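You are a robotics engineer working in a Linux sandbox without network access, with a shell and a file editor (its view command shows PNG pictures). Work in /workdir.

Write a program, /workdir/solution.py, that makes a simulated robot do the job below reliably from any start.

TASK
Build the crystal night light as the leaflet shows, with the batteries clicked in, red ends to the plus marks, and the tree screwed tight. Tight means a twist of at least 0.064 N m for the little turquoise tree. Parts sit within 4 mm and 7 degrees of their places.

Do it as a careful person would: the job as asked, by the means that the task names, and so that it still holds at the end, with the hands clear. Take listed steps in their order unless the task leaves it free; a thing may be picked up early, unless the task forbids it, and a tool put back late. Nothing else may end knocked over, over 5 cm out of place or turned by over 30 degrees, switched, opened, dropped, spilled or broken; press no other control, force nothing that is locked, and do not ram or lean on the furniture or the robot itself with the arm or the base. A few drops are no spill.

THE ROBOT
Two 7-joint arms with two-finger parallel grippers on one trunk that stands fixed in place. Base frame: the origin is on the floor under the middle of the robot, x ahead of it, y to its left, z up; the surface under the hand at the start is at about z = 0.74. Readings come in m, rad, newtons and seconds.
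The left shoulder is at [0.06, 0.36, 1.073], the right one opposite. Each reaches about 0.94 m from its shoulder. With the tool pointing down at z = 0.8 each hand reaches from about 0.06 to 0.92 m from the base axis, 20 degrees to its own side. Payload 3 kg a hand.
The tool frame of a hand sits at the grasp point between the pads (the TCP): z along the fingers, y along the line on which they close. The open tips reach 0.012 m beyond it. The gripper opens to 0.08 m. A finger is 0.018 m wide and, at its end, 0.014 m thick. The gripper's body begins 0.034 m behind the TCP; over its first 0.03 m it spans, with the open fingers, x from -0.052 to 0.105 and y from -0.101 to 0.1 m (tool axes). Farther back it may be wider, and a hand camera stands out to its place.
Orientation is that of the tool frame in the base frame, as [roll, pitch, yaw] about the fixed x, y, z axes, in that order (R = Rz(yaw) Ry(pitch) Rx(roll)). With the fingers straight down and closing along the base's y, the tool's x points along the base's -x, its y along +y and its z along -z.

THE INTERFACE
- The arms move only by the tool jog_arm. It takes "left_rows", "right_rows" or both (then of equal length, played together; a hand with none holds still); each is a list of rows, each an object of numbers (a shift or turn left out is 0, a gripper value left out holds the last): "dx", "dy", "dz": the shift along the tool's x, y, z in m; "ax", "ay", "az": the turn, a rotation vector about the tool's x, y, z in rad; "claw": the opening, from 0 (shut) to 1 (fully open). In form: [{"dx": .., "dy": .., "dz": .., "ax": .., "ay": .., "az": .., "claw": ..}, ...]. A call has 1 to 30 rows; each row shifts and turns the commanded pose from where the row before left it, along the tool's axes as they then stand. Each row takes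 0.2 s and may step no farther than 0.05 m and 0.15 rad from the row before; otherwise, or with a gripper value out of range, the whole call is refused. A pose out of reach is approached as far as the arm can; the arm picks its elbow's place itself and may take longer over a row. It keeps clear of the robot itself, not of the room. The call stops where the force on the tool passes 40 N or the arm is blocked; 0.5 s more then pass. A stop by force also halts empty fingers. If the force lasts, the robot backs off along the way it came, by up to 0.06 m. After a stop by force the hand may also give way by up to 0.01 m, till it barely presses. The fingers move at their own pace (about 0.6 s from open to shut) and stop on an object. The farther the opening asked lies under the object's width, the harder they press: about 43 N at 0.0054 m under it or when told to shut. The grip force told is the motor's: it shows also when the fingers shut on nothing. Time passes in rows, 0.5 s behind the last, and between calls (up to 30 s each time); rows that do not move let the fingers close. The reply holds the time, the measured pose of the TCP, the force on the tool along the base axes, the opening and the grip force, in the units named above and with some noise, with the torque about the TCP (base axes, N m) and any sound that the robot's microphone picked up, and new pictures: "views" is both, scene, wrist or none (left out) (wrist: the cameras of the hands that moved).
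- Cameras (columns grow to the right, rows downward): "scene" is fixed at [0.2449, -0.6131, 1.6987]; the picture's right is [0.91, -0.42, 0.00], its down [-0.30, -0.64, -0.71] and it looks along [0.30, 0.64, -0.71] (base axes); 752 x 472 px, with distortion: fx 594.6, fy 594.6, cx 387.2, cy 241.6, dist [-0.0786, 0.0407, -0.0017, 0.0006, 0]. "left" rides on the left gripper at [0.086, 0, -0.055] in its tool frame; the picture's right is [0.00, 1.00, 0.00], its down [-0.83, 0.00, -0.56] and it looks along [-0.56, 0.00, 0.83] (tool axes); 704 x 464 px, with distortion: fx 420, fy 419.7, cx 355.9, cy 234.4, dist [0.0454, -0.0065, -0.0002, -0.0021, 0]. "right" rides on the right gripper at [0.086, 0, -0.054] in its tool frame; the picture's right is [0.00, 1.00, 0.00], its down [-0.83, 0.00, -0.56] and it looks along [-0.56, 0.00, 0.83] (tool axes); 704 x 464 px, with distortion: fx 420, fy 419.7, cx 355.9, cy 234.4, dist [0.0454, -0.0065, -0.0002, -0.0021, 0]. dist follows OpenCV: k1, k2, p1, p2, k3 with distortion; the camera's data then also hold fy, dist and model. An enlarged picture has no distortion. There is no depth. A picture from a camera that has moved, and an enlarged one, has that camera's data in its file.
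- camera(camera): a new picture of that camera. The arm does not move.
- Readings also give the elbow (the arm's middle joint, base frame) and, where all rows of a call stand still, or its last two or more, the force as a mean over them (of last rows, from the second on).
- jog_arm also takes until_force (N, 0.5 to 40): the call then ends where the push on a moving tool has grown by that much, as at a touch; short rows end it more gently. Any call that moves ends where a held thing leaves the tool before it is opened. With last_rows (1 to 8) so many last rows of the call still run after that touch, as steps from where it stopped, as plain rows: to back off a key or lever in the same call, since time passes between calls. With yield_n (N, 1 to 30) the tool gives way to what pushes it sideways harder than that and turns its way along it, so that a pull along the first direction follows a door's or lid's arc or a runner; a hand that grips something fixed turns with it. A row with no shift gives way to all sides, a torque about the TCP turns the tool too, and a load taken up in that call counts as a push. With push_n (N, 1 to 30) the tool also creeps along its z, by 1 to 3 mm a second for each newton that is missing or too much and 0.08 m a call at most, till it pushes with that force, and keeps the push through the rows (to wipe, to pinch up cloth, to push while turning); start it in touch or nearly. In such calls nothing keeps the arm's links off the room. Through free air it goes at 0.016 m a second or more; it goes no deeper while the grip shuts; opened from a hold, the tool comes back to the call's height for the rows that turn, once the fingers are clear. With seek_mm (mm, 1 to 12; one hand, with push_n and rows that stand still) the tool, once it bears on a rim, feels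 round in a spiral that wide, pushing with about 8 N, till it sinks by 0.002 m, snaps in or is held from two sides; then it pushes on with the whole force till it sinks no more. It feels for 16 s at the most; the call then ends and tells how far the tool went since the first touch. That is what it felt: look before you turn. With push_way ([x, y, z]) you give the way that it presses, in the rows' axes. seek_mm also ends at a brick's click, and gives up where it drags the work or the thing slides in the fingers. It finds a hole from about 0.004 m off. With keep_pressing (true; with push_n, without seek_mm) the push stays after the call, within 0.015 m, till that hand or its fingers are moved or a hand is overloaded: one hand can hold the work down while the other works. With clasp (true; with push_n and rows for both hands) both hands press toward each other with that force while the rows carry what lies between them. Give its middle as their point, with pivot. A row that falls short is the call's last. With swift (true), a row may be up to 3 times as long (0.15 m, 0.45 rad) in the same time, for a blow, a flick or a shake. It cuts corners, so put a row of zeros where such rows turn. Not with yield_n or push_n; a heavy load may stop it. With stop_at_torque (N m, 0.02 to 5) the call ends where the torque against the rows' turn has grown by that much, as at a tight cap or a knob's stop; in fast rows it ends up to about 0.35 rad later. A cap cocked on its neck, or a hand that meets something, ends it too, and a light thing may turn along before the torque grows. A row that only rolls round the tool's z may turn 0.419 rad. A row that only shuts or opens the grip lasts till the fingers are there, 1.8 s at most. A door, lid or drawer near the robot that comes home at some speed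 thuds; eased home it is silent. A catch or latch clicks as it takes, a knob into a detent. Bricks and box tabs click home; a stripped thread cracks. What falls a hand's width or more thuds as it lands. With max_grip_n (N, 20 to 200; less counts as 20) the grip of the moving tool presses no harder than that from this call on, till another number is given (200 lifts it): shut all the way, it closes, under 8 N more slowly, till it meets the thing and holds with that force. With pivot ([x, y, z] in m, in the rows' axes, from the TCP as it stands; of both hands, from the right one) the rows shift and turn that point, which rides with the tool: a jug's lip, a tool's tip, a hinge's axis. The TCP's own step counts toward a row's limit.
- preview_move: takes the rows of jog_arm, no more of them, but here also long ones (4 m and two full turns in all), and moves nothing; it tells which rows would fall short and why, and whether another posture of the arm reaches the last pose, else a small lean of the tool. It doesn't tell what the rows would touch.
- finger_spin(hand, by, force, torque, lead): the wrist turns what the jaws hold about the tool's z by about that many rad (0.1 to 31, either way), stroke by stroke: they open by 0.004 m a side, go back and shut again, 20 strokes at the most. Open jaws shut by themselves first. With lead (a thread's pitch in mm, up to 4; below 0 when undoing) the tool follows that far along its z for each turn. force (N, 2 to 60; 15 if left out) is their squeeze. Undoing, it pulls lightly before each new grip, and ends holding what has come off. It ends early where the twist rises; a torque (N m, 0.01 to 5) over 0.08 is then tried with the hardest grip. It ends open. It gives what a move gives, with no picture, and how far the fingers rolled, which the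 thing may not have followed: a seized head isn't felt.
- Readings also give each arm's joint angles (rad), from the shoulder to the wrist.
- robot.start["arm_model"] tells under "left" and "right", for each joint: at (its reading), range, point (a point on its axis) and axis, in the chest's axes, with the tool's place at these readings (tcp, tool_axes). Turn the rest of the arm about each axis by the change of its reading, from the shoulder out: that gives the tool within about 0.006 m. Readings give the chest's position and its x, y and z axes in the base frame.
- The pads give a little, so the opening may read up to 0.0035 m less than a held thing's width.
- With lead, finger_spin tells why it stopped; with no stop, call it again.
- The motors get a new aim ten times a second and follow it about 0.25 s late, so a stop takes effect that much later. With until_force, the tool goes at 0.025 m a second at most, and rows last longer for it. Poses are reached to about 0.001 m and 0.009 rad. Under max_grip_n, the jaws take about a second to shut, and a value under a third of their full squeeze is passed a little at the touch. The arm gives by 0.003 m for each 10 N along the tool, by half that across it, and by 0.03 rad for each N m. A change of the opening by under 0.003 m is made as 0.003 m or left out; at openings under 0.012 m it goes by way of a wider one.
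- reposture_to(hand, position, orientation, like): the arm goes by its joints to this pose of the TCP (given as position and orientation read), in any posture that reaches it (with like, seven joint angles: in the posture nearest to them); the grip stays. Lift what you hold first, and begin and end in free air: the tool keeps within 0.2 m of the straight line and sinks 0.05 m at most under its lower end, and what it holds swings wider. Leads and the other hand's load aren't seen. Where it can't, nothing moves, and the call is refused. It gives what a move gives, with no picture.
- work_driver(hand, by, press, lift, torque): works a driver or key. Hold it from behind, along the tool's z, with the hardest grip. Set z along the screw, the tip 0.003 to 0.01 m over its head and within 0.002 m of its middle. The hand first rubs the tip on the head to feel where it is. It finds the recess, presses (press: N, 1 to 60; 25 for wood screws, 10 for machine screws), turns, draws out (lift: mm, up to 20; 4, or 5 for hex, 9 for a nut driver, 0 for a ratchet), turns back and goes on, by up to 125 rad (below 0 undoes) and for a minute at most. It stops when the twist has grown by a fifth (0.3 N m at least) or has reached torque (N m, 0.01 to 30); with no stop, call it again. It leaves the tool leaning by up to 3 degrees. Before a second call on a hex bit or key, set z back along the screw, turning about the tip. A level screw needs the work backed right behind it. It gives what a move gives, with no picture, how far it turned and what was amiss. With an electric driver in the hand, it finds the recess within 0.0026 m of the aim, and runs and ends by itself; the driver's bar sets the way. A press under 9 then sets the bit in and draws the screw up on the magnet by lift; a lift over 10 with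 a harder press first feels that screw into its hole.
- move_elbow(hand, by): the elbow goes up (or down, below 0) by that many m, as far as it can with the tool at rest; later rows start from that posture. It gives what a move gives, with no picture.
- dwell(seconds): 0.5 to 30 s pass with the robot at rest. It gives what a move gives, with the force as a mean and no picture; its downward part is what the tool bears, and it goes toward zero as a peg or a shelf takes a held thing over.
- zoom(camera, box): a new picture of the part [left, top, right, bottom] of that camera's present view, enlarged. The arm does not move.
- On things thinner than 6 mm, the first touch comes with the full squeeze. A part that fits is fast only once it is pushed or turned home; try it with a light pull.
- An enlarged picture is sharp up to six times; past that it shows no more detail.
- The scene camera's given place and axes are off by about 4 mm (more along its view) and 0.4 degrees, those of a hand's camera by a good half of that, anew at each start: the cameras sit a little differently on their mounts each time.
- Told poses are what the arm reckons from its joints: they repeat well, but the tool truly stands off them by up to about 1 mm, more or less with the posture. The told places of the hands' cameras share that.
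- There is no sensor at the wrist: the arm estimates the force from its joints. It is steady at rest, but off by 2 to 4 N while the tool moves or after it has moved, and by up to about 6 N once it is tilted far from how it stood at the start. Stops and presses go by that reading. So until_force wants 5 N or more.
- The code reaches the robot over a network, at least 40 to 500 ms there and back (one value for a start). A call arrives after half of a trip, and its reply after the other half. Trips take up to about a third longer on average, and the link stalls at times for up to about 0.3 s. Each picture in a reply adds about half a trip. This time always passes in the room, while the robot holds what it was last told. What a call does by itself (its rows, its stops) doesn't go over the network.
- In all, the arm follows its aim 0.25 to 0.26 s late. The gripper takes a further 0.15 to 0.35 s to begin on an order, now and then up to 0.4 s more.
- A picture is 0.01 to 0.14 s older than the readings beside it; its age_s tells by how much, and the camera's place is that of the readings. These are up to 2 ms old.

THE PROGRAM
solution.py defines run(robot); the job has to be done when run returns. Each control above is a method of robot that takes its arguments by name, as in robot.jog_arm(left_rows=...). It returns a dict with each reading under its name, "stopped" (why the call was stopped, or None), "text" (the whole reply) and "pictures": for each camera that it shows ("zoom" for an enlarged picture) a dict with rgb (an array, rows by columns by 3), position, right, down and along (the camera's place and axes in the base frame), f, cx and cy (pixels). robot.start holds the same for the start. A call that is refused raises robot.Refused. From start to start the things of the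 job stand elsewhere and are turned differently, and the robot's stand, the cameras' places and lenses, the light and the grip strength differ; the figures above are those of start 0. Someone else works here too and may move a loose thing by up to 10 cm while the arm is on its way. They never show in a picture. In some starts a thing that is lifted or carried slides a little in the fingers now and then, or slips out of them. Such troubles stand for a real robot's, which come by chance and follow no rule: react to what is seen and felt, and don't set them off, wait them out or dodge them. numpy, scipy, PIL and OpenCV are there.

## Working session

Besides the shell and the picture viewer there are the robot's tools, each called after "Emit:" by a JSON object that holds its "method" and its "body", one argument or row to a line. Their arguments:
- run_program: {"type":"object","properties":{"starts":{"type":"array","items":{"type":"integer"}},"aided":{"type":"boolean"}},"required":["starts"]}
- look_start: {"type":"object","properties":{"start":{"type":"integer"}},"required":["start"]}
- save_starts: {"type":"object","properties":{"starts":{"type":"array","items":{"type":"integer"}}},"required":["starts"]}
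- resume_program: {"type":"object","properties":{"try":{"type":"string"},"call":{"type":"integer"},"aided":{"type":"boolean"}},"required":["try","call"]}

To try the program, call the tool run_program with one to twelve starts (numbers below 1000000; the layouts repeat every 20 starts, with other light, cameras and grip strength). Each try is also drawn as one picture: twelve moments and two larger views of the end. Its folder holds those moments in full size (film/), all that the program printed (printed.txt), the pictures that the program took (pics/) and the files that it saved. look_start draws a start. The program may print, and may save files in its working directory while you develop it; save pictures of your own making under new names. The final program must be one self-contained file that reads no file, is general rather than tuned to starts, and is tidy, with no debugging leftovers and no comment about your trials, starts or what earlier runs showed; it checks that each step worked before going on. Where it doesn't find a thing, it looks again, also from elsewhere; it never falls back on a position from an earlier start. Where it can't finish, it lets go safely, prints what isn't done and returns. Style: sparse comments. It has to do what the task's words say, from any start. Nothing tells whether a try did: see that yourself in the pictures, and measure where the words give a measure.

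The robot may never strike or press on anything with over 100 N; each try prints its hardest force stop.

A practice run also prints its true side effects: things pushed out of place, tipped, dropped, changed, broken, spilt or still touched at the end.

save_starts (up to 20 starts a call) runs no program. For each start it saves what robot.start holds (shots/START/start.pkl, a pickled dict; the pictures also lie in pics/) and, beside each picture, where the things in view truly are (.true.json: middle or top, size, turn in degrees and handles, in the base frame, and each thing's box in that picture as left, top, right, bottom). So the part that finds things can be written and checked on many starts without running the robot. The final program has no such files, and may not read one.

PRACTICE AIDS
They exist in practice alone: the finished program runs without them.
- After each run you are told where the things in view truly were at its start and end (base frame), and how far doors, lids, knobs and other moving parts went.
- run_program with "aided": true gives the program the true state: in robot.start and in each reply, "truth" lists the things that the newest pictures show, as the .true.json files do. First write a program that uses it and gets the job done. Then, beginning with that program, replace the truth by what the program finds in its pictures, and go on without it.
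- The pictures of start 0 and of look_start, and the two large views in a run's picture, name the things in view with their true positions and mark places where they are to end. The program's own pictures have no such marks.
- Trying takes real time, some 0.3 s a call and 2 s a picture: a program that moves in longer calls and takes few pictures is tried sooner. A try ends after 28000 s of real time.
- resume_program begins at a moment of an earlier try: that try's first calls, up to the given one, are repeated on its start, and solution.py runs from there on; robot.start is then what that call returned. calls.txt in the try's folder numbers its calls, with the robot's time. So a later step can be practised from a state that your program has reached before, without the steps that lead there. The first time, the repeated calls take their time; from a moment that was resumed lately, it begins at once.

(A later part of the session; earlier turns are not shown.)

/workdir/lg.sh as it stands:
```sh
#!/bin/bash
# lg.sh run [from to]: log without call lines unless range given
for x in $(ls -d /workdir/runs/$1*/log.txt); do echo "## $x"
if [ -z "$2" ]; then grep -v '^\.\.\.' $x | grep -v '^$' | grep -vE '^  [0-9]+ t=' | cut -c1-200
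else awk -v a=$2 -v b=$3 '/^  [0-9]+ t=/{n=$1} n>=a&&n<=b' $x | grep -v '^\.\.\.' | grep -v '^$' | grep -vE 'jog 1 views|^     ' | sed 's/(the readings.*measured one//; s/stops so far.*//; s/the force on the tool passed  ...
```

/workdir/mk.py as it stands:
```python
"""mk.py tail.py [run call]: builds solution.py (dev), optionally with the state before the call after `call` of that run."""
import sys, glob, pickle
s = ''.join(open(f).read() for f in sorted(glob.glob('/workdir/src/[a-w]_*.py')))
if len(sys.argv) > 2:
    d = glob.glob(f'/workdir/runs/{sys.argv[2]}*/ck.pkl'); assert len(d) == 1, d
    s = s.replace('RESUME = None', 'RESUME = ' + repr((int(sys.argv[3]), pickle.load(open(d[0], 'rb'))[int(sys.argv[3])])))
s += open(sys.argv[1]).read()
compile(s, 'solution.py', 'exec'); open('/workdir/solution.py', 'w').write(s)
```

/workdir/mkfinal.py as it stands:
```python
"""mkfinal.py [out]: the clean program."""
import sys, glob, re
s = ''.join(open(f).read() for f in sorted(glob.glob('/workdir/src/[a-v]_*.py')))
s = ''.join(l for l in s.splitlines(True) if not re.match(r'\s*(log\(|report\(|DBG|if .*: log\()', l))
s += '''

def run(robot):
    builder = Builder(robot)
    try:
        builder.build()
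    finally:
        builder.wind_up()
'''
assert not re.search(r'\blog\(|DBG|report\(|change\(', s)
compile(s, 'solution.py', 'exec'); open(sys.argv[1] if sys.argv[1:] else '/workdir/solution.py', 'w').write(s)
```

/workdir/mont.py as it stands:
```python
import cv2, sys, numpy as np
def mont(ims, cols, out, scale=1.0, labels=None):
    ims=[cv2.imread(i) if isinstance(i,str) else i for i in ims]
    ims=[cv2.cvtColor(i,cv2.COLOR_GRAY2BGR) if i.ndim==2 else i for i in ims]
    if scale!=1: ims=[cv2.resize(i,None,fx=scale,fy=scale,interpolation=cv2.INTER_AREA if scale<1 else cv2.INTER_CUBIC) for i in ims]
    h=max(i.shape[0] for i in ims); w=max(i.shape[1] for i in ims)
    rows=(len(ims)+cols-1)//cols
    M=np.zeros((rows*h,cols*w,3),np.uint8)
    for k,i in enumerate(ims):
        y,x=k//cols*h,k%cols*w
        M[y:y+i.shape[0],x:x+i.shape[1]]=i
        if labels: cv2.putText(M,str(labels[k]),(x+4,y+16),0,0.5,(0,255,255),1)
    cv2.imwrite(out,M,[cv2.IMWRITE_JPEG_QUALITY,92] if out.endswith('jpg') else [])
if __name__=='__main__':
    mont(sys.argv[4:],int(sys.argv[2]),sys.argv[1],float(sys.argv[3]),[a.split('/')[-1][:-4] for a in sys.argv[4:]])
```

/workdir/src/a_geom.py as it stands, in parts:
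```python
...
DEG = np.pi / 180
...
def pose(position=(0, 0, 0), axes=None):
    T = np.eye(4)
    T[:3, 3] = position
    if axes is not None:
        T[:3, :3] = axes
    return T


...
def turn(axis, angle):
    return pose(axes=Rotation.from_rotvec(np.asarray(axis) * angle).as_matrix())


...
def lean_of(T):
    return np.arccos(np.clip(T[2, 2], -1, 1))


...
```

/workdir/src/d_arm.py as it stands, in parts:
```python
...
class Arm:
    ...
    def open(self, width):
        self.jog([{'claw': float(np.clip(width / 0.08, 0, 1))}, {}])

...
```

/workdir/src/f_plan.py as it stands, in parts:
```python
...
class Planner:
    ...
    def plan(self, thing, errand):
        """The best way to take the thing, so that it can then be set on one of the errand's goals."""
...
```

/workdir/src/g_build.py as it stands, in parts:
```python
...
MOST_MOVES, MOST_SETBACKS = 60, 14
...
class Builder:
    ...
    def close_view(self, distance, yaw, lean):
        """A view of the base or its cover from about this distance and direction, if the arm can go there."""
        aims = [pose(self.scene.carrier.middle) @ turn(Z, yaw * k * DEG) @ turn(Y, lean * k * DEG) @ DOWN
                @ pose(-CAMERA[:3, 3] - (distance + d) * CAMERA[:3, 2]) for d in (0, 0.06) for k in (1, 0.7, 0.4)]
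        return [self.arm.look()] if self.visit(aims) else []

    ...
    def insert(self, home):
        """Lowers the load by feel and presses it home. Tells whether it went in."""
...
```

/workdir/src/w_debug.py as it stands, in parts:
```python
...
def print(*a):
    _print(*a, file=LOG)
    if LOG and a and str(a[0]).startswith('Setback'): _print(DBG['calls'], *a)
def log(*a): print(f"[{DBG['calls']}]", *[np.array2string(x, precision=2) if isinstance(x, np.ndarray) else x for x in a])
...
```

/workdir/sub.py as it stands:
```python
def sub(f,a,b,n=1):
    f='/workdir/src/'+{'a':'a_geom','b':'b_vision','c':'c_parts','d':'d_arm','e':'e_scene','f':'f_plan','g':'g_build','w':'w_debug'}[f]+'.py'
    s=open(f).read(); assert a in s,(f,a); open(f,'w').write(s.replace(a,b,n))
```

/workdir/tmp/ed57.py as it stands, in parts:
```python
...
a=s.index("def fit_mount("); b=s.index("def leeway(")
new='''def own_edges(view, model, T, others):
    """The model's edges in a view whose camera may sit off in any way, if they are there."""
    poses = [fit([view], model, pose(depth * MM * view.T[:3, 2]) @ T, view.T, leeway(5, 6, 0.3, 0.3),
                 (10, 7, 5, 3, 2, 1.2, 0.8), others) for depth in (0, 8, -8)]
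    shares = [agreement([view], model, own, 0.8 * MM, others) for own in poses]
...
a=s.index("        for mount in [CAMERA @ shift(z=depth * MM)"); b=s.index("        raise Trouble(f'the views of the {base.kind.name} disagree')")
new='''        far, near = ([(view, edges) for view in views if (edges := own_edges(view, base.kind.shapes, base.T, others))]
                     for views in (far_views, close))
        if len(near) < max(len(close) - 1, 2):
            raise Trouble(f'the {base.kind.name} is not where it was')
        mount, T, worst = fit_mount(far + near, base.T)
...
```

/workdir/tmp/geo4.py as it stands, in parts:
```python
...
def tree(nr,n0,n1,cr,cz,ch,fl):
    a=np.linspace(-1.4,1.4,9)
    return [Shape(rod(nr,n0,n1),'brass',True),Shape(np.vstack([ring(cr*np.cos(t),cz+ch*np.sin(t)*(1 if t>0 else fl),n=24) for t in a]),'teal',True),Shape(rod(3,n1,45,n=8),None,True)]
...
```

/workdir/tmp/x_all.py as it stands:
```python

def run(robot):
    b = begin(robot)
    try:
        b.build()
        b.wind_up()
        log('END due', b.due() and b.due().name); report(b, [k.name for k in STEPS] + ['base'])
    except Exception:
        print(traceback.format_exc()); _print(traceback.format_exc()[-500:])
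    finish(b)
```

View /workdir/runs/049_start106/film.png

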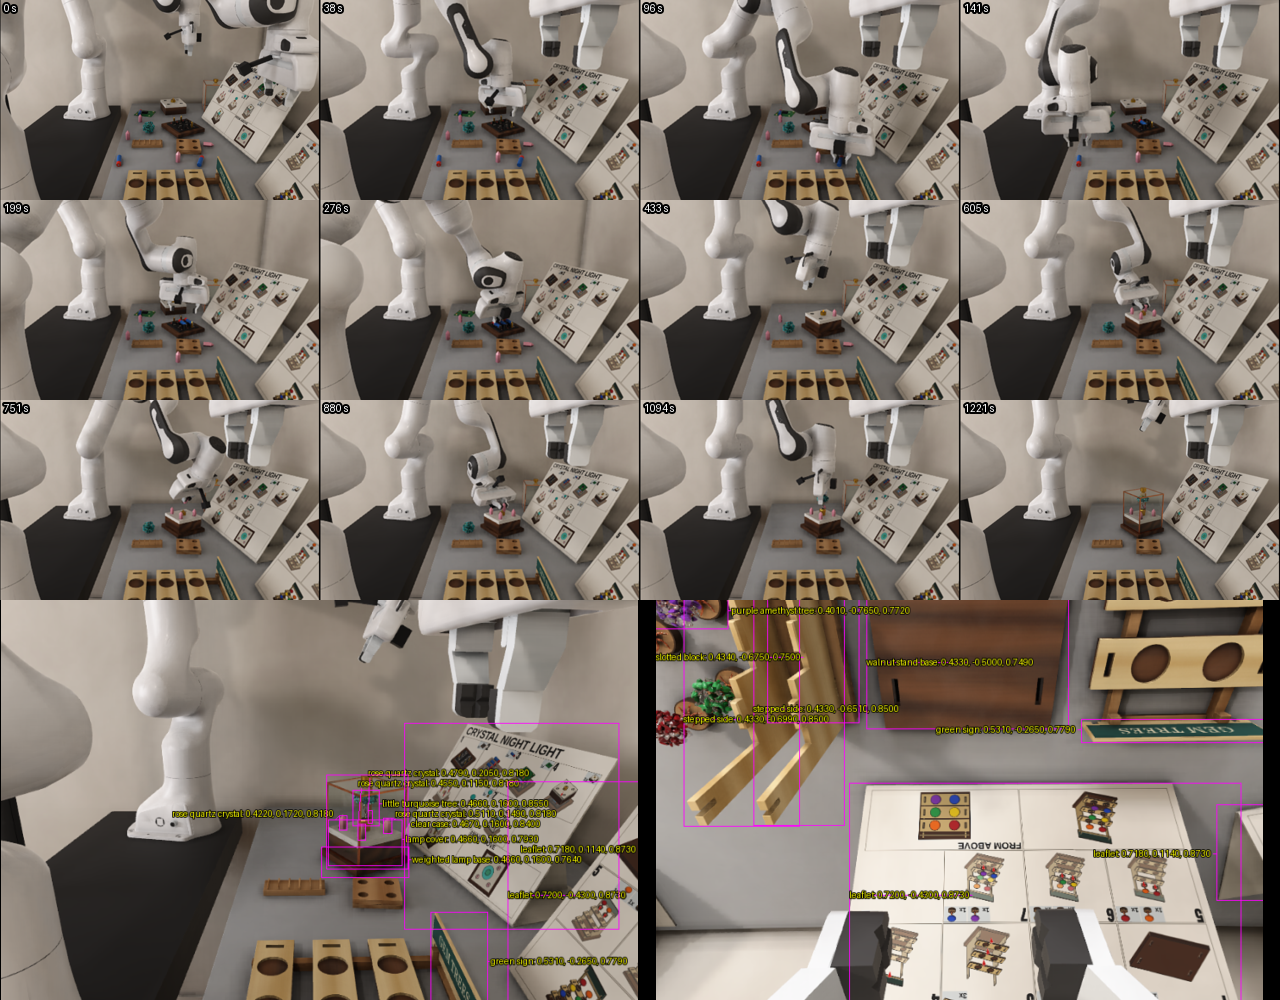

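```bash
cd /workdir; W=200 ./lg.sh 049_start106 305 530 | grep -v options | grep -vE '^  [0-9]+ t=' | cut -c1-220 | head -120; ls runs/049_start106 | tr '\n' ' ' | cut -c1-1500
```

```text
## /workdir/runs/049_start106/log.txt
[307] seated crystal 0.85 [0.78 0.41 0.   0.   0.   0.46]
[309] glance False
[309] == take crystal 3.0 [549.37  12.12 746.93] lean 0 0.016 0.032
[313] inspect crystal False [0.91 0.93] [-0.23 -0.04  0.    0.   -0.    0.16]
[315] inspect crystal False [0.93 0.94] [-0.12 -0.1   0.   -0.   -0.   -0.04]
[321] load crystal 0.86 [-0.45 -0.25  0.62  0.03 -0.36 -0.78] 
[323] load crystal 0.88 [-0.43 -0.26  0.62 -0.01 -0.24 -0.71] 
[329] inspect crystal False [0.93 0.93] [-0.03 -0.76  0.    0.   -0.   -0.94]
[332] glance False
[332] == take crystal 11.4 [ 508.97 -103.76  746.93] lean 24 0.016 0.032
[338] inspect crystal False [0.72 0.81] [  -7.96    5.71   -0.      0.     -0.   -179.91]
[338] == take crystal 9.8 [501.   -98.05 746.93] lean 24 0.016 0.032
[344] inspect crystal False [0.51 0.86] [-0.43 -0.78  0.   -0.    0.   -0.29]
[346] inspect crystal False [0.67 0.9 ] [ 0.21 -0.14  0.   -0.   -0.    0.12]
[352] load crystal 0.82 [-0.05 -0.58  0.33  0.1  -0.   -0.35] 
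[358] load crystal 0.74 [-0.5   0.06  1.46 -0.   10.08  0.04] 16
[358] carrier 0.96 [ 1.28 -0.6   0.    0.    0.    0.08]
[360] load crystal 0.65 [-0.19 -0.05  0.2  -0.06 -0.39  0.37] 16
[360] carrier 0.94 [-0.16  0.38  0.    0.    0.    0.1 ]
[362] load crystal 0.65 [ 0.3   0.08  0.17 -0.08 -0.29  0.56] 16
[362] carrier 0.93 [-0.09  0.09  0.    0.    0.   -0.23]
[365] height [ 0.62 -0.84  9.69]
[366] height [-0.28 -5.34  9.19]
[368] load crystal 0.67 [-3.66 -0.01  4.23 -0.09 -0.21  0.48] 16
[368] carrier 0.91 [-0.95 -0.39  0.    0.    0.    0.04]
[370] load crystal 0.67 [-5.02 -0.17  3.64  0.04  0.19 -0.08] 16
[370] carrier 0.96 [ 0.09 -0.33  0.    0.    0.    0.05]
[373] height [0.52 0.72 6.53]
[375] height [ 2.42 -1.98 -2.67]
[379] seated crystal 0.21 [ 2.1  -0.57  0.    0.    0.    4.31]
Setback: the crystal is not in its place
[390] glance False
[390] == take crystal 1.0 [489.16 196.39 819.12] lean 4 0.013900000000000001 0.029900000000000003
[395] inspect crystal True [0.45 0.5 ] [-0.03  0.07  0.17 -1.93 -0.45 31.48]
[395] == take crystal 0.8 [489.12 196.46 819.29] lean 3 0.013900000000000001 0.029900000000000003
[398] inspect crystal True [0.38 0.41] [-1.09 -0.77 -1.27 -0.91 -0.2   2.49]
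[401] inspect crystal True [0.32 0.36] [-0.75 -0.47 -0.87  0.85 -0.46 -1.56]
Setback: the crystal is not where it was
[413] glance False
[413] == take crystal 0.9 [490.2  196.09 819.02] lean 2 0.013900000000000001 0.029900000000000003
[418] inspect crystal True [0.24 0.42] [-0.81  0.48 -0.07 -1.19 -1.76 40.3 ]
Setback: the crystal is not where it was
[427] fallen crystal 0.73 [488. 199. 820.] L37
[429] glance False
[429] == take crystal 4.7 [488.2  198.66 819.86] lean 26 0.016 0.032
[434] inspect crystal True [0.81 0.76] [ -0.7    1.41   0.58  11.52 -25.37  41.02]
[434] == take crystal 3.0 [487.5  200.07 820.44] lean 32 0.013900000000000001 0.029900000000000003
[446] inspect crystal True [0.68 0.81] [ 0.01  0.03  0.07  1.1  -0.45  0.66]
[448] inspect crystal True [0.69 0.79] [ 0.05 -0.01  0.25  2.29  0.58 -0.4 ]
[454] load crystal 0.83 [ 3.08 -0.39  0.51  0.3  -8.62  0.17] 16
[459] load crystal 0.83 [ 0.16  0.05 -0.18  0.08  0.04 -0.35] 
[459] carrier 0.95 [-0.16  0.7   0.    0.    0.   -0.02]
[462] load crystal 0.8 [ 0.12  0.01 -0.22  0.   -0.15  0.02] 
[462] carrier 0.93 [ 0.28  0.24 -0.    0.    0.   -0.05]
[465] height [-0.29 -0.58  7.69]
[466] height [-3.19 -3.38  8.09]
[468] load crystal 0.78 [ 0.91  0.16 -0.22 -0.21  0.38 -0.21] 
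[468] carrier 0.94 [-0.93 -1.45  0.    0.    0.    0.41]
[471] load crystal 0.81 [ 1.02  0.23 -0.31 -0.09  0.26 -0.32] 
[471] carrier 0.93 [ 0.01  0.07  0.    0.    0.   -0.06]
[474] height [ 0.13 -0.22  7.56]
[475] height [-3.57 -5.32  6.56]
[477] load crystal 0.74 [ 2.06  0.38 -1.03 -0.16  1.44 -0.2 ] 16
[477] carrier 0.94 [-1.45 -0.85  0.    0.    0.    0.94]
[479] load crystal 0.79 [ 2.11  0.33 -0.53 -0.14  0.57  0.31] 
[479] carrier 0.93 [-0.18 -0.31  0.    0.    0.    0.  ]
[482] height [ 0.01 -0.05  7.27]
[483] height [-3.09 -2.75  6.77]
Setback: the crystal does not go in
[486] load crystal 0.65 [ 2.05  0.3   0.37 -0.15  2.58 -0.4 ] 16
[494] inspect crystal False [0. 0.] [0. 0. 0. 0. 0. 0.]
Setback: the crystal is not where it was
[505] glance False
[505] == take crystal 9.4 [459.88 326.23 746.93] lean 24 0.016 0.032
[510] inspect crystal False [0.72 0.81] [ 0.15  0.37  0.    0.   -0.   -0.15]
[512] inspect crystal False [0.79 0.82] [-0.08  0.1  -0.    0.   -0.    0.2 ]
[518] load crystal 0.82 [ 0.46 -0.32  0.11  0.08  0.69 -0.18] 
[523] load crystal 0.76 [ 0.12 -0.27  0.43 -0.1  -0.02 -0.8 ] 
[523] carrier 0.96 [ 0.87 -0.15  0.    0.    0.    0.09]
[525] load crystal 0.76 [ 0.44 -0.29  0.16 -0.1   0.15 -0.66] 
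[525] carrier 0.96 [-0.04 -0.14  0.    0.    0.    0.01]
[528] height [0.27 0.21 2.11]
[529] height [0.67 0.11 2.01]
calls.txt ck.pkl film film.png log.txt ov_035_0.jpg ov_035_1.jpg ov_035_2.jpg ov_035_3.jpg ov_035_4.jpg ov_035_5.jpg ov_035_6.jpg ov_035_7.jpg ov_045_8.jpg ov_049_9.jpg ov_051_10.jpg ov_057_11.jpg ov_060_12.jpg ov_062_13.jpg ov_071_14.jpg ov_074_15.jpg ov_080_16.jpg ov_082_17.jpg ov_088_18.jpg ov_094_19.jpg ov_096_20.jpg ov_104_21.jpg ov_107_22.jpg ov_123_23.jpg ov_123_24.jpg ov_123_25.jpg ov_123_26.jpg ov_123_27.jpg ov_129_28.jpg ov_131_29.jpg ov_137_30.jpg ov_144_31.jpg ov_146_32.jpg ov_164_33.jpg ov_168_34.jpg ov_172_35.jpg ov_174_36.jpg ov_180_37.jpg ov_185_38.jpg ov_187_39.jpg ov_195_40.jpg ov_197_41.jpg ov_201_42.jpg ov_203_43.jpg ov_209_44.jpg ov_212_45.jpg ov_214_46.jpg ov_222_47.jpg ov_225_48.jpg ov_229_49.jpg ov_232_50.jpg ov_234_51.jpg ov_240_52.jpg ov_242_53.jpg ov_244_54.jpg ov_252_55.jpg ov_255_56.jpg ov_259_57.jpg ov_261_58.jpg ov_267_59.jpg ov_269_60.jpg ov_271_61.jpg ov_279_62.jpg ov_282_63.jpg ov_286_64.jpg ov_288_65.jpg ov_294_66.jpg ov_297_67.jpg ov_299_68.jpg ov_307_69.jpg ov_309_70.jpg ov_313_71.jpg ov_315_72.jpg ov_321_73.jpg ov_323_74.jpg ov_329_75.jpg ov_332_76.jpg ov_338_77.jpg ov_344_78.jpg ov_346_79.jpg ov_352_80.jpg ov_358_81.jpg ov_360_82.jpg ov_362_83.jpg ov_368_84.jpg ov_370_85.jpg ov_379_86.jpg ov_390_87.jpg ov_395_88.jpg ov_398_89.jpg ov_401_90.jpg ov_413_91.jpg ov_418_92.jpg ov_429_93.jpg ov_434_94.jpg ov_446_95.jpg ov_448_96.jpg ov_454_97.jpg ov_459_98.jpg ov_462_99.jpg ov_468_100.jpg ov_471_101.jpg ov_477_102.jpg ov_479_103.jpg ov_486_104.
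```

```bash
cd /workdir/runs/049_start106; python ../../mont.py /workdir/tmp/m.png 4 0.55 ov_344_78.jpg ov_352_80.jpg ov_358_81.jpg ov_362_83.jpg ov_370_85.jpg ov_379_86.jpg ov_398_89.jpg ov_434_94.jpg ov_448_96.jpg ov_459_98.jpg ov_479_103.jpg ov_486_104.jpg
```

```text
(no output)
```

View /workdir/tmp/m.png

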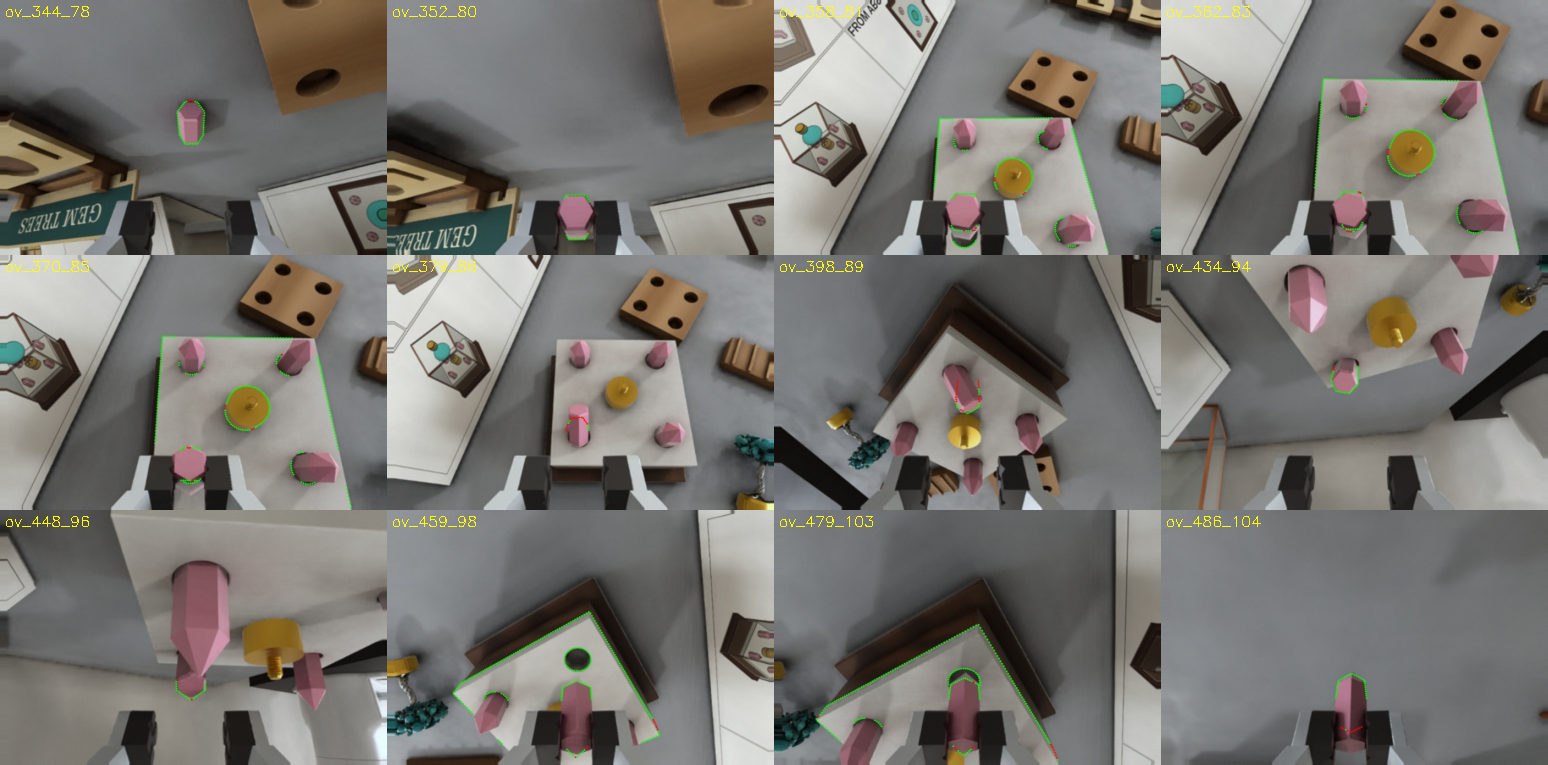

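```bash
cd /workdir; python - <<'E'
import glob,re
for f in sorted(glob.glob('runs/0[2-4]*/log.txt')):
    L=[l.rstrip() for l in open(f) if l.startswith('[') or l.startswith('Setback')]
    for i,l in enumerate(L):
        m=re.match(r'\[(\d+)\] inspect crystal \w+ \[(.*?)\] \[(.*?)\]',l)
        if m:
            v=[float(x) for x in m[3].split()]
            if max(map(abs,v[3:]))>120:
                print(f.split('/')[1], re.sub(' +',' ',L[i-1])[:70],'|', re.sub(' +',' ',l)[:90])
                out=[]
                for k in L[i+1:i+40]:
                    if 'glance' in k: break
                    if k.startswith('Setback') or 'seated' in k: out.append(re.sub(' +',' ',k)[:45])
                print('      ->',out)
E
grep -n "close_view\|lookalikes" src/*.py | cut -c1-160
```

```text
045_start84 [521] == take crystal 9.2 [453.76 106.67 816.73] lean 32 0.016 0.032 | [527] inspect crystal True [0.8 0.82] [ -5.44 7.84 1.15 4.55 -3.98 -179.16]
      -> ['[577] seated crystal 0.0 [0. 0. 0. 0. 0. 0.]', 'Setback: the crystal is not in its place']
049_start106 [332] == take crystal 11.4 [ 508.97 -103.76 746.93] lean 24 0.016 0.03 | [338] inspect crystal False [0.72 0.81] [ -7.96 5.71 -0. 0. -0. -179.91]
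      -> ['[379] seated crystal 0.21 [ 2.1 -0.57 0. 0. 0', 'Setback: the crystal is not in its place']
src/c_parts.py:34:    def lookalikes(self, T):
src/e_scene.py:103:    poses = [refine(views, kind, twin, raised, others, finest) for twin in kind.lookalikes(T)]
src/e_scene.py:113:    shares = likeness([view], thing.kind.marks, thing.kind.lookalikes(thing.T), others)
src/g_build.py:96:    def close_view(self, distance, yaw, lean):
src/g_build.py:106:                 for view in self.close_view(*station)]
src/g_build.py:171:        for view in self.close_view(0.26, 0, 30):
```

```bash
cd /workdir; python - <<'E'
import glob,re
# every direct install of a crystal that was taken lying
for f in sorted(glob.glob('runs/0[2-4]*/log.txt')):
    L=[re.sub(' +',' ',l.rstrip()) for l in open(f) if l.startswith('[') or l.startswith('Setback')]
    for i,l in enumerate(L):
        m=re.match(r'\[(\d+)\] == take crystal\S* (\S+) \[(.*?)\] lean (\d+) (\S+)',l)
        if m and float(m[3].split()[2])<753 and not any('== take' in k for k in L[i+1:i+3]):
            out=[]
            for k in L[i+1:i+60]:
                if 'glance' in k or '== ' in k: break
                if k.startswith('Setback'): out.append(k[9:40])
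                elif 'seated' in k: out.append('S'+k.split()[3])
                elif 'height' in k: out.append('h'+k.split()[-1].rstrip(']') if k.split()[-1]!=']' else 'h'+k.split()[-2])
                elif ' load ' in k: out.append('l'+k.split()[3])
                elif 'inspect' in k: out.append('i'+k.split()[4].lstrip('['))
            print(f.split('/')[1], m[1],'c',m[2],'lean',m[4],'w',round(float(m[5])*1000),' '.join(out)[:170])
E
```

```text
022_start26 318 c 7.0 lean 24 w 16 i0.79] i0.87] l0.89 l0.91 l0.6 the cover is not where it was l0.91 l0.63 the cover is not where it was l0.91 l0.63 the cover is not where it was l0.89 the hand was stoppe
022_start26 430 c 6.3 lean 40 w 16 i0.79] i0.82] l0.89 l0.92 l0.92 h-0.21 h-0.31 S0.91
023_start26 298 c 2.7 lean 0 w 16 i0.89] i0.96] l0.88 l0.88 i0.91]
023_start26 321 c 9.5 lean 24 w 16 i0.65] i0.68] l0.65 l0.82 l0.82 h8.97 h0.97 S0.77
025_start22 345 c 6.5 lean 32 w 16 i0.82] i0.86] l0.8 l0.8 i0.82]
025_start22 382 c 4.4 lean 0 w 16 i0.88] i0.9] l0.88 l0.9 i0.85]
025_start22 412 c 10.7 lean 24 w 16 i0.72] i0.78] l0.84 l0.81 l0.81 h1.18 h1.08 S0.82
026_start27 309 c 5.2 lean 0 w 37 i0.75] i0.85] l0.94 l0.94 i0.8]
026_start27 332 c 9.6 lean 32 w 16 i0.64] i0.6] l0.83 l0.86 l0.86 h0.33 h-0.17 S0.77
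029_start45 306 c 11.1 lean 24 w 16 i0.] the crystal is not where it was
029_start45 323 c 5.4 lean 0 w 37 i0.78] i0.63] l0.78 l0.9 i0.76]
029_start45 348 c 10.8 lean 24 w 16 i0.72] i0.75] l0.82 l0.86 l0.83 h7.08 h6.98 l0.81 l0.85 h7.45 h-0.85 S0.8
031_start46 374 c 2.8 lean 0 w 16 i0.7] i0.79] l0.81 l0.85 l0.79 h11.82 h12.02 l0.88 l0.83 the crystal lies badly in the f there is no place for the cryst there is no place for the cryst there is no place
034_start66 316 c 2.8 lean 0 w 16 i0.93] i0.86] l0.88 l0.89 i0.9]
034_start66 339 c 10.0 lean 24 w 16 i0.71] i0.7] l0.63 l0.77 l0.8 h3.47 h3.37 S0.83
036_start1 381 c 5.2 lean 0 w 16 i0.88] i0.94] l0.77 l0.78 i0.9]
036_start1 405 c 11.0 lean 24 w 16 i0.8] i0.88] l0.84 l0.58 l0.54 h4.26 h3.26 S0.54
036_start4 369 c 10.3 lean 0 w 37 i0.81] i0.7] l0.93 l0.94 i0.81]
036_start4 397 c 10.1 lean 32 w 16 i0.84] i0.87] l0.83 l0.86 l0.83 h-0.15 h-0.45 S0.74
037_start3 353 c 6.3 lean 32 w 16 i0.84] i0.86] l0.79 l0.79 i0.86]
037_start3 378 c 10.9 lean 24 w 16 i0.78] i0.77] l0.82 l0.86 l0.86 l0.86 h7.26 h-1.64 S0.78
037_start5 394 c 10.6 lean 24 w 16 i0.75] i0.82] l0.85 the arm was stopped: stopped (l
037_start5 422 c 9.7 lean 32 w 16 i0.71] i0.72] l0.83 l0.56 l0.69 h-1.54 h-1.64 S0.77
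037_start5 727 c 9.3 lean 32 w 16 i0.8] i0.82] l0.67 l0.46 l0.61 h0.15 h0.05 S0.77
045_start84 743 c 2.7 lean 0 w 16 i0.87 i0.9 l0.86 l0.86 i0.87
045_start84 768 c 10.5 lean 24 w 16 i0.78 i0.83 l0.83 l0.78 l0.82 h7.13 h5.73 l0.71 l0.76 h14.48 l0.74 l0.76 h13.58 the crystal does not go in l0.71 i0.7
045_start84 834 c 9.1 lean 32 w 16 i0.79 i0.78 l0.7 l0.65 l0.7 h6.49 h-1.01 S0.63
045_start84 925 c 9.1 lean 32 w 16 i0.77 the hand cannot get at the crys
045_start84 973 c 9.7 lean 32 w 16 i0.77 i0.83 l0.92 l0.82 i0.45
045_start84 1023 c 5.1 lean 24 w 16 i0.64 i0.6 l0.73 l0.71 i0.87
045_start84 1046 c 10.8 lean 24 w 16 i0.7 i0.72 l0.8 l0.8 l0.77 h1.86 h1.76 S0.83
045_start86 304 c 3.0 lean 0 w 16 i0.86 i0.91 l0.84 l0.84 i0.91
045_start86 327 c 11.2 lean 24 w 16 i0.71 i0.77 l0.84 l0.78 l0.78 h1.5 h1.4 S0.83
049_start106 309 c 3.0 lean 0 w 16 i0.91 i0.93 l0.86 l0.88 i0.93
049_start106 338 c 9.8 lean 24 w 16 i0.51 i0.67 l0.82 l0.74 l0.65 l0.65 h9.69 h9.19 l0.67 l0.67 h6.53 h-2.67 S0.21 the crystal is not in its place
049_start106 505 c 9.4 lean 24 w 16 i0.72 i0.79 l0.82 l0.76 l0.76 h2.11 h2.01 S0.83
```

```bash
cd /workdir; cat > tmp/ed59.py <<'E'
import sys; sys.path.insert(0,'/workdir')
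from sub import sub
sub('c', """        turns = [turn(Z, twin * DEG) for twin in self.twins] if lean_of(T) < 0.9 else [pose(), *self.flips]
        return [T @ turned for turned in turns]
""", """        turns = [turn(Z, twin * DEG) for twin in self.twins] if lean_of(T) < 0.9 else [pose()]
        return [T @ turned for turned in (*turns, *self.flips_of(T))]

    def flips_of(self, T):
        return self.flips if lean_of(T) > 0.3 else ()
""")
sub('g', '''    def close_view(self, distance, yaw, lean):
        """A view of the base or its cover from about this distance and direction, if the arm can go there."""
        aims = [pose(self.scene.carrier.middle) @ turn''', '''    def close_view(self, thing, distance, yaw, lean):
        """A view of the thing from about this distance and direction, if the arm can go there."""
        aims = [pose(thing.middle) @ turn''')
sub('g', "self.close_view(*station)", "self.close_view(base, *station)")
sub('g', "self.close_view(0.26, 0, 30)", "self.close_view(scene.carrier, 0.26, 0, 30)")
sub('g', """        arm, thing, views = self.arm, plan.thing, []
""", """        arm, thing, views = self.arm, plan.thing, []
        if thing.kind.flips_of(thing.T):  # Seen end on, its two ends look alike.
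            views = self.close_view(thing, 0.17, 0, 30) or self.close_view(thing, 0.17, -70, 30)
""")
sub('g', "MOST_MOVES, MOST_SETBACKS = 60, 14", "MOST_MOVES, MOST_SETBACKS = 80, 22")
sub('e', "    if kind.marks: log('twins'", "    if kind.marks or kind.flips_of(T): log('twins'")
E
python tmp/ed59.py; grep -n "def likeness" -A3 src/e_scene.py; cat tmp/x_re.py; sed -n 1,91p src/w_debug.py; grep -n "^ *33[0-3] " runs/049_start106/calls.txt | cut -c1-150
```

```text
24:def likeness(views, spots, poses, others=(), trust=0, blur=0):
25-    """For each pose, the share of the spots in sight that have their colour."""
26-    poses = np.array(poses)
27-    hits, seen = np.zeros((2, len(poses)))

def run(robot):
    b = begin(robot)
    try:
        b.load = None
        b.survey(); report(b)
        b.build()
        b.wind_up()
        log('END due', b.due() and b.due().name); report(b, [k.name for k in STEPS] + ['base'])
    except Exception:
        print(traceback.format_exc()); _print(traceback.format_exc()[-500:])
    finish(b)

import pickle, time, re, base64, traceback
np.set_printoptions(precision=1, suppress=True, linewidth=200)
DBG = dict(calls=0, truth={}, n=0, b=None, pics=0)
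KINDS = dict(BASE=BASE, BATTERY=BATTERY, BOARD=BOARD, COVER=COVER, CRYSTAL=CRYSTAL, TREE=TREE, CASE=CASE, LEAFLET=LEAFLET, STAND=STAND, BLOCK=BLOCK, REST=REST, SET_COVER=SET_COVER)
KEY = {v: k for k, v in KINDS.items()}
LOG = None
_print = print
def print(*a):
    _print(*a, file=LOG)
    if LOG and a and str(a[0]).startswith('Setback'): _print(DBG['calls'], *a)
def log(*a): print(f"[{DBG['calls']}]", *[np.array2string(x, precision=2) if isinstance(x, np.ndarray) else x for x in a])
def change(thing, T): return step_of(inv(pose(thing.middle)) @ T @ inv(thing.T) @ pose(thing.middle)) / leeway(1, 1, 1, 1)
def OFFSET(kind): return np.eye(4)
NAMES = {'base': 'weighted lamp base', 'battery': 'blue battery', 'board': 'green lamp board', 'cover': 'lamp cover', 'crystal': 'rose quartz crystal', 'tree': 'little turquoise tree', 'case': 'clear case', 'block': 'crystal block', 'rest': 'battery rest'}
class Spy:
    def __init__(self, robot): self.r = robot; self.start = robot.start; self.Refused = robot.Refused
    def __getattr__(self, name):
        def call(**k):
            if DBG['b'] is not None: CK[DBG['calls']] = dump(DBG['b'])
            DBG['calls'] += 1
            try: r = getattr(self.r, name)(**k)
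            except self.r.Refused as e:
                log(name, 'REFUSED', str(e)[:300]); raise
            if r.get('truth'): DBG['truth'] = r['truth']
            if 'left_position' in r:
                H = k.get('hand') or ('right' if 'right_rows' in k else 'left'); A = (DBG['b'].main if H == 'left' else DBG['b'].helper).arm
                r_ = r; r = {**r, **{a.replace(H, 'left'): v for a, v in r.items() if a.startswith(H)}}; k = {a.replace('right', 'left'): v for a, v in k.items()}
                lines = [l for l in r['text'].split('\n') if l.strip() and not re.match(r'(time_s|left_|right_|chest|truth|picture|stopped|left joint|right joint)', l.strip())]
                opts = ' '.join(f'{a[:5]}={v}' for a, v in k.items() if a not in ('left_rows', 'position', 'orientation', 'like', 'hand', 'push_way'))
                b = DBG['b']; qn = np.array(r['left_joint angles'])
                wall = (b.scene.left + 0.01 - (A.chain.balls(qn[None])[0, :, 1] + A.chain.ball_radii).max()) / MM
                extra = (f'WALL={wall:.0f} ' if wall < 15 else '') + (f"q={','.join(f'{x:.2f}' for x in qn)} way={np.abs(qn - A.q).max():.2f}" if name[:3] == 'rep' else '')
                e = np.linalg.norm(np.diff(A.chain.balls(np.array([qn, A.q]))[:, 2:4].mean(1), axis=0)) / MM
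                if name[:3] != 'rep' and e > 35: extra += f'ELBOW={e:.0f} room={wall:.0f} q=' + ','.join(f'{x:.2f}' for x in qn)
                dq = np.abs(np.array(r['left_joint angles']) - k['like']).max() if 'like' in k else 0
                st = re.sub(r'the force on the tool changed.*', 'touch', (r['stopped'] or '').replace('stopped in ', '').replace(' (left hand)', ''))
                print(f"  {DBG['calls']} t={r['time_s']:.1f} {name[:3]} {H[0].upper()}{len(k.get('left_rows', []))} {opts} p={np.array(r['left_position'])/MM} F={np.array(r['left_ft_force'])} w={r['left_width']/MM:.1f} g={r['left_grip_force']:.0f}", f'dq={dq:.2f}' if dq > 0.15 else '', extra, st, ' '.join(lines)[:600])
                r = r_
            return r
        return call
CK = {}
def dump(b):
    f = lambda t: t and (KEY[t.kind], t.T.tolist(), float(t.merit))
    s = b.scene
    return dict(mount=b.main.arm.mount.tolist(), grey=b.main.arm.grey.tolist(), right=(b.helper.arm.mount.tolist(), b.helper.arm.grey.tolist(), b.helper.arm.calibrated, b.planner is b.helper), front=float(s.front), left=float(s.left), fixed=[f(t) for t in s.fixed], loose=[f(t) for t in s.loose], fitted=[f(t) for t in s.fitted], carrier=f(s.carrier), load=f(b.load), load_width=float(b.load_width))
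def restore(b, d):
    b.main.arm.calibrated = d['carrier'] is not None
    f = lambda t: t and Thing(KINDS[t[0]], rigid(np.array(t[1])), t[2])
    s = b.scene
    b.arm.mount, b.arm.grey, s.front, s.left = np.array(d['mount']), np.array(d['grey']), d['front'], d['left']
    s.fixed, s.loose, s.fitted = ([f(t) for t in d[k]] for k in ('fixed', 'loose', 'fitted'))
    if 'right' in d:
        a = b.helper.arm; a.mount, a.grey, a.calibrated = np.array(d['right'][0]), np.array(d['right'][1]), d['right'][2]
        if d['right'][3]: b.planner, b.arm = b.helper, a
    s.carrier, b.load, b.load_width = f(d['carrier']), f(d['load']), d['load_width']
    if b.load: b.grip = b.load.T
def report(b, kinds=None):
    for t in b.scene.things:
        if kinds and t.kind.name not in kinds: continue
        tr = [x for x in DBG['truth'] or [] if x['name'] == NAMES.get(t.kind.name)]
        e = ''
        if tr:
            x = min(tr, key=lambda x: np.linalg.norm(t.middle - x['centre']))
            if np.linalg.norm(t.middle - x['centre']) < 0.02: e = f"err {(t.middle - x['centre'])/MM} yaw {x['yaw']} tilt {x['tilt']}"
        print(f"     {t.kind.name} m={t.merit:.2f} {t.middle/MM} yaw {yaw_of(t.T)/DEG:.1f} lean {lean_of(t.T)/DEG:.1f}", e)
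_agreement = agreement
def agreement(views, model, T, tolerance, others=(), trust=0, wanted=0):
    a = _agreement(views, model, T, tolerance, others, trust, wanted)
    if len(views) <= 2:
        v = views[-1]
        if not hasattr(v, 'name'):
            v.name = f"ov_{DBG['calls']:03d}_{DBG['n']}.jpg"; DBG['n'] += 1; v.marks = {}
        if a >= v.marks.get(id(model), (0,))[0]:
            e = find_edges(v, model, T, 2 * tolerance, others)
            v.marks[id(model)] = (a, v.project(carry(T, e.points)), e.found & (np.abs(misfit(v, e, T)) < tolerance))
        im = np.clip(v.rgb, 0, 255).astype(np.uint8)[..., ::-1].copy()
        for _, ps, ok in v.marks.values():
            for p, f in zip(ps, ok): cv2.circle(im, tuple(int(c) for c in p * 8), 8, (0, 255, 0) if f else (0, 0, 255), -1, cv2.LINE_AA, 3)
        cv2.imwrite(v.name, im)
    return a
RESUME = None
def begin(robot):
    global LOG
    LOG = open('log.txt', 'w', buffering=1)
    b = Builder(Spy(robot))
    if RESUME: DBG['calls'] = RESUME[0]; restore(b, RESUME[1])
    DBG['b'] = b
    return b
def finish(b):
    CK[DBG['calls']] = dump(b); pickle.dump(CK, open('ck.pkl', 'wb')); LOG.close()
330:330 548.4 s reposture_to
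331:331 549.9 s reposture_to
332:332 550.7 s jog_arm
333:333 553.3 s reposture_to
```

```bash
cd /workdir; python mk.py tmp/x_all.py 049_start106 329; sed -n 326,331p runs/049_start106/calls.txt
```

```text
326 542.9 s jog_arm
327 544.7 s jog_arm
328 545.9 s jog_arm
329 546.7 s jog_arm
330 548.4 s reposture_to
331 549.9 s reposture_to
```

Emit:
{"method": "resume_program", "body": {
  "try": "049_start106",
  "call": 329,
  "aided": false
}}

```text
start 106: the program ran to its end; ended at 921 s after 162 calls; force stops 0; side effects: none; picture: runs/050_start106/film.png
truly, at the start (base frame, m): weighted lamp base middle [0.47, 0.161, 0.764], turned 118.0 degrees; green lamp board middle [0.304, 0.366, 0.746], turned 163.0 degrees; lamp cover middle [0.446, 0.402, 0.775], turned -168.0 degrees; rose quartz crystal middle [0.251, 0.073, 0.759], turned -144.0 degrees; rose quartz crystal middle [0.287, 0.252, 0.759], turned -90.0 degrees; rose quartz crystal middle [0.427, -0.089, 0.759], turned 46.0 degrees; rose quartz crystal middle [0.548, 0.013, 0.747], turned -14.0 degrees; clear case middle [0.668, 0.43, 0.822], turned 84.0 degrees; blue battery middle [0.241, -0.092, 0.747], turned -85.0 degrees; blue battery middle [0.498, -0.098, 0.747], turned 69.0 degrees; blue battery middle [0.279, 0.361, 0.749], turned 86.0 degrees; little turquoise tree middle [0.324, 0.151, 0.761], turned 101.0 degrees; green sign middle [0.531, -0.265, 0.779], turned -90.0 degrees; leaflet middle [0.72, -0.43, 0.873], turned -90.0 degrees; stand shelf middle [0.462, -0.265, 0.758], turned -90.0 degrees; shelf rest middle [0.411, -0.265, 0.754], turned -90.0 degrees
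truly, at the end (base frame, m): weighted lamp base middle [0.47, 0.161, 0.764], turned 118.0 degrees; lamp cover middle [0.47, 0.161, 0.793], turned 119.0 degrees; rose quartz crystal middle [0.457, 0.116, 0.818], turned -61.0 degrees; rose quartz crystal middle [0.425, 0.174, 0.818], turned -62.0 degrees; rose quartz crystal middle [0.514, 0.149, 0.818], turned 60.0 degrees; rose quartz crystal middle [0.483, 0.207, 0.818], turned 87.0 degrees; clear case middle [0.47, 0.161, 0.84], turned 30.0 degrees; little turquoise tree middle [0.47, 0.161, 0.855], turned 36.0 degrees; stepped side middle [0.433, -0.651, 0.85], turned -90.0 degrees; stepped side middle [0.433, -0.699, 0.85], turned -90.0 degrees; walnut stand base middle [0.433, -0.5, 0.749], turned -90.0 degrees; leaflet middle [0.72, -0.43, 0.873], turned -90.0 degrees; slotted block middle [0.434, -0.675, 0.75], turned -90.0 degrees; leaflet middle [0.718, 0.114, 0.873], turned -76.0 degrees; green sign middle [0.531, -0.265, 0.779], turned -90.0 degrees; purple amethyst tree middle [0.401, -0.765, 0.772], turned -90.0 degrees
```

```bash
cd /workdir; W=200 ./lg.sh 050_start106 329 390 | grep -v options | grep -vE '^  [0-9]+ t=' | cut -c1-220 | head -40; python sm.py 050; cd runs/050_start106; ls ov_3[3-7]*
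```

```text
## /workdir/runs/050_start106/log.txt
[332] glance False
[335] == take crystal 11.4 [ 508.97 -103.76  746.93] lean 24 0.016 0.032
[341] twins crystal [0.79 0.65] [0. 0.]
[341] inspect crystal False [0.68 0.83] [ 0.01  0.02  0.   -0.   -0.   -1.34]
[344] inspect crystal False [0.63 0.79] [ 0.05  0.01 -0.   -0.   -0.   -0.06]
[350] load crystal 0.83 [ 0.27 -0.3   0.07 -0.   -0.12 -0.87] 
[355] load crystal 0.48 [ 0.92  0.08  0.46  0.01  1.1  -0.07] 16
[355] carrier 0.95 [ 1.17 -0.34  0.    0.    0.   -0.01]
[358] load crystal 0.52 [-2.23 -0.15  3.05  0.05  0.08 -0.01] 16
[358] carrier 0.95 [-0.14 -0.06  0.    0.    0.   -0.02]
[361] height [ 0.09  0.4  -1.65]
[362] height [ 0.49  0.5  -1.85]
[366] seated crystal 0.66 [-0.08  0.52  0.    0.    0.    4.12]
[369] glance False
[371] carrier 0.96 [-1.19  0.51  0.    0.    0.    0.03]
[371] upright [0.75 0.36 0.22 0.05 0.29 0.41 0.2 ] [ 0.09 -0.   -0.03 -0.22 -0.52  1.9 ]
[371] upright [0.7  0.1  0.06 0.22 0.   0.38 0.26] [-0.02  0.18  0.01  0.67 -0.3  -0.41]
[371] upright [0.77 0.11 0.   0.14 0.24 0.18 0.  ] [ 0.07  0.04  0.03 -0.27  0.83  1.35]
[371] upright [0.6  0.11 0.14 0.22 0.52 0.2  0.48] [ 0.09 -0.09  0.   -1.68  1.07 10.43]
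[371] == take tree 4.9 [324.94 151.06 760.93] lean 35 0.05 0.066
[374] inspect tree False [0.66 0.81] [-0.48 -0.05  0.   -0.    0.   -1.2 ]
[377] inspect tree False [0.66 0.84] [-0.16  0.06 -0.    0.    0.   -0.1 ]
[383] load tree 0.83 [ 1.49 -0.26 -0.71  0.08 -3.13 -0.33] 
[388] load tree 0.83 [ 1.46 -0.21 -0.53  0.07 -3.01 -0.41] 
## 050_start106
335 crystal c11.4 l24 w16 load0.48/1.0/1 load0.52/3.8/0 h-1.6 h-1.9 S0.66/0.5
371 tree c4.9 l35 w50 load0.83/1.7/3 load0.83/1.6/3
401 tree c1.3 l0 w50 load0.68/2.1/0 h10.3 seek h4.2 E146/139@425 E76/170@426 E98/129@427 rolled18.4T S0.77/0.3
459 case c1.0 l0 w23 car0.49 car0.49 h0.4 h0.1 S0.91/0.2
[491] END due None
ov_332_0.jpg
ov_341_1.jpg
ov_344_2.jpg
ov_350_3.jpg
ov_355_4.jpg
ov_358_5.jpg
ov_366_6.jpg
ov_369_7.jpg
ov_371_8.jpg
ov_374_9.jpg
ov_377_10.jpg
```

```bash
cd /workdir; python mkfinal.py tmp/final.py; wc tmp/final.py; cat > tmp/lint.py <<'E'
import ast,sys,re,collections
src=open(sys.argv[1]).read(); tree=ast.parse(src)
print('long:',[(i+1,len(l)) for i,l in enumerate(src.splitlines()) if len(l)>120])
words=collections.Counter(re.findall(r'\w+',re.sub(r'#.*','',src)))
for n in ast.walk(tree):
    if isinstance(n,(ast.FunctionDef,ast.ClassDef)) and words[n.name]<2: print('unused def',n.name)
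    if isinstance(n,ast.alias) and words[n.asname or n.name]<2: print('unused import',n.name)
for n in tree.body:
    if isinstance(n,ast.Assign):
        for t in ast.walk(n):
            if isinstance(t,ast.Name) and isinstance(t.ctx,ast.Store) and words[t.id]<2: print('unused global',t.id)
for f in ast.walk(tree):
    if isinstance(f,ast.FunctionDef):
        st={t.id for t in ast.walk(f) if isinstance(t,ast.Name) and isinstance(t.ctx,ast.Store)}|{a.arg for a in f.args.args}
        ld={t.id for t in ast.walk(f) if isinstance(t,ast.Name) and isinstance(t.ctx,ast.Load)}
        if st-ld-{'_','self'}: print('unused local',f.name,st-ld-{'_','self'})
attrs=collections.Counter(n.attr for n in ast.walk(tree) if isinstance(n,ast.Attribute) and isinstance(n.ctx,ast.Load))
print('attrs never read',{n.attr for n in ast.walk(tree) if isinstance(n,ast.Attribute) and isinstance(n.ctx,ast.Store) and not attrs[n.attr]})
import builtins
defined={n.id for n in ast.walk(tree) if isinstance(n,ast.Name) and isinstance(n.ctx,ast.Store)}|{n.name for n in ast.walk(tree) if isinstance(n,(ast.FunctionDef,ast.ClassDef))}|{a.arg for a in ast.walk(tree) if isinstance(a,ast.arg)}|{n.asname or n.name for n in ast.walk(tree) if isinstance(n,ast.alias)}|{n.name for n in ast.walk(tree) if isinstance(n,ast.ExceptHandler)}|set(dir(builtins))
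print('undefined',{n.id for n in ast.walk(tree) if isinstance(n,ast.Name)}-defined)
E
python tmp/lint.py tmp/final.py; grep -n "#" tmp/final.py | cut -c1-170; grep -n "print(\|open(" tmp/final.py
```

```text
 1969 12325 98599 tmp/final.py
long: [(483, 125), (485, 124), (605, 124), (683, 123), (693, 122), (769, 125), (894, 121), (1029, 121), (1162, 122), (1264, 127), (1288, 123), (1301, 121), (1316, 127), (1460, 123), (1542, 126), (1597, 123), (1599, 126), (1604, 122)]
unused def run
unused import least_squares
unused def __post_init__
attrs never read set()
undefined set()
29:# ---------------------------------------------------------------- geometry
150:# ---------------------------------------------------------------- pictures
152:# Colour mixes that rise where a picture passes into a shape of that colour.
160:# Colours by each channel's share of the mean, and that mean against the table's.
177:# A convex shape (or, with loop, an outline in order). Solid ones hide what lies behind them.
397:# ---------------------------------------------------------------- the kit (sizes in mm)
399:# A place for the fingers: the middle, the lines they may close on, the width there, how far below
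400:# the middle the tips reach, and the cost of choosing it.
407:    shapes: list                    # its outlines in pictures
408:    solids: list                    # cuboids to keep clear of
409:    spots: list                     # (colour, points) that tell it apart; the search starts from the first
410:    pitch: float                    # spacing of that search
412:    rests: tuple = (np.eye(4),)     # how it can lie on a level top
413:    heights: tuple = (0,)           # how high over the table that top can be
414:    yaws: tuple = (0, 90)           # the turns that look different
415:    steepest: float = 50            # how far it may lean after a fall
416:    twins: tuple = (0,)             # turns about its own z that look nearly alike
417:    marks: tuple = ()               # spots that tell those turns apart
418:    flips: tuple = ()               # end-for-end turns that look nearly alike when it lies
580:# ---------------------------------------------------------------- the arms
740:            self.push(5)  # A move that starts under load would jolt.
806:# ---------------------------------------------------------------- finding things
1096:# ---------------------------------------------------------------- planning
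1100:# goals: poses for the thing; rise: how high over them it arrives; slack: how far the fingers open there;
1101:# stroke: how far the hand has to roll there; risks: a cost for each goal.
1103:# grasp: the tool in the thing's frame; posture: that of the arm over the thing.
1105:# A push along the table with shut fingers. tool: where it begins; stroke: its way.
1375:# ---------------------------------------------------------------- the job
1377:# Heights over the seat in mm: where a part arrives, where it can first touch, and from where on it may sit tight.
1378:# Then the forces that press it home, and how far the fingers open to leave it.
1412:    # ---- moving and looking
1585:    # ---- what to move where
1692:    # ---- handling
1697:        if thing.kind.flips_of(thing.T):  # Seen end on, its two ends look alike.
1888:    # ---- the whole job
792:    def open(self, width):
1701:            arm.open(plan.opening)
1720:            arm.open(plan.opening)
1751:        arm.open(arm.width + max(slack, 4.5 * MM))
1825:        arm.open(0.04)
1833:            arm.open(arm.width + 12 * MM)
1841:                arm.open(0.062)
1932:                print('Setback:', error)
1959:                print('Setback:', error)
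1961:        print(f'Not done; still to be fitted: {left}.' if left else 'The night light is built.')
```

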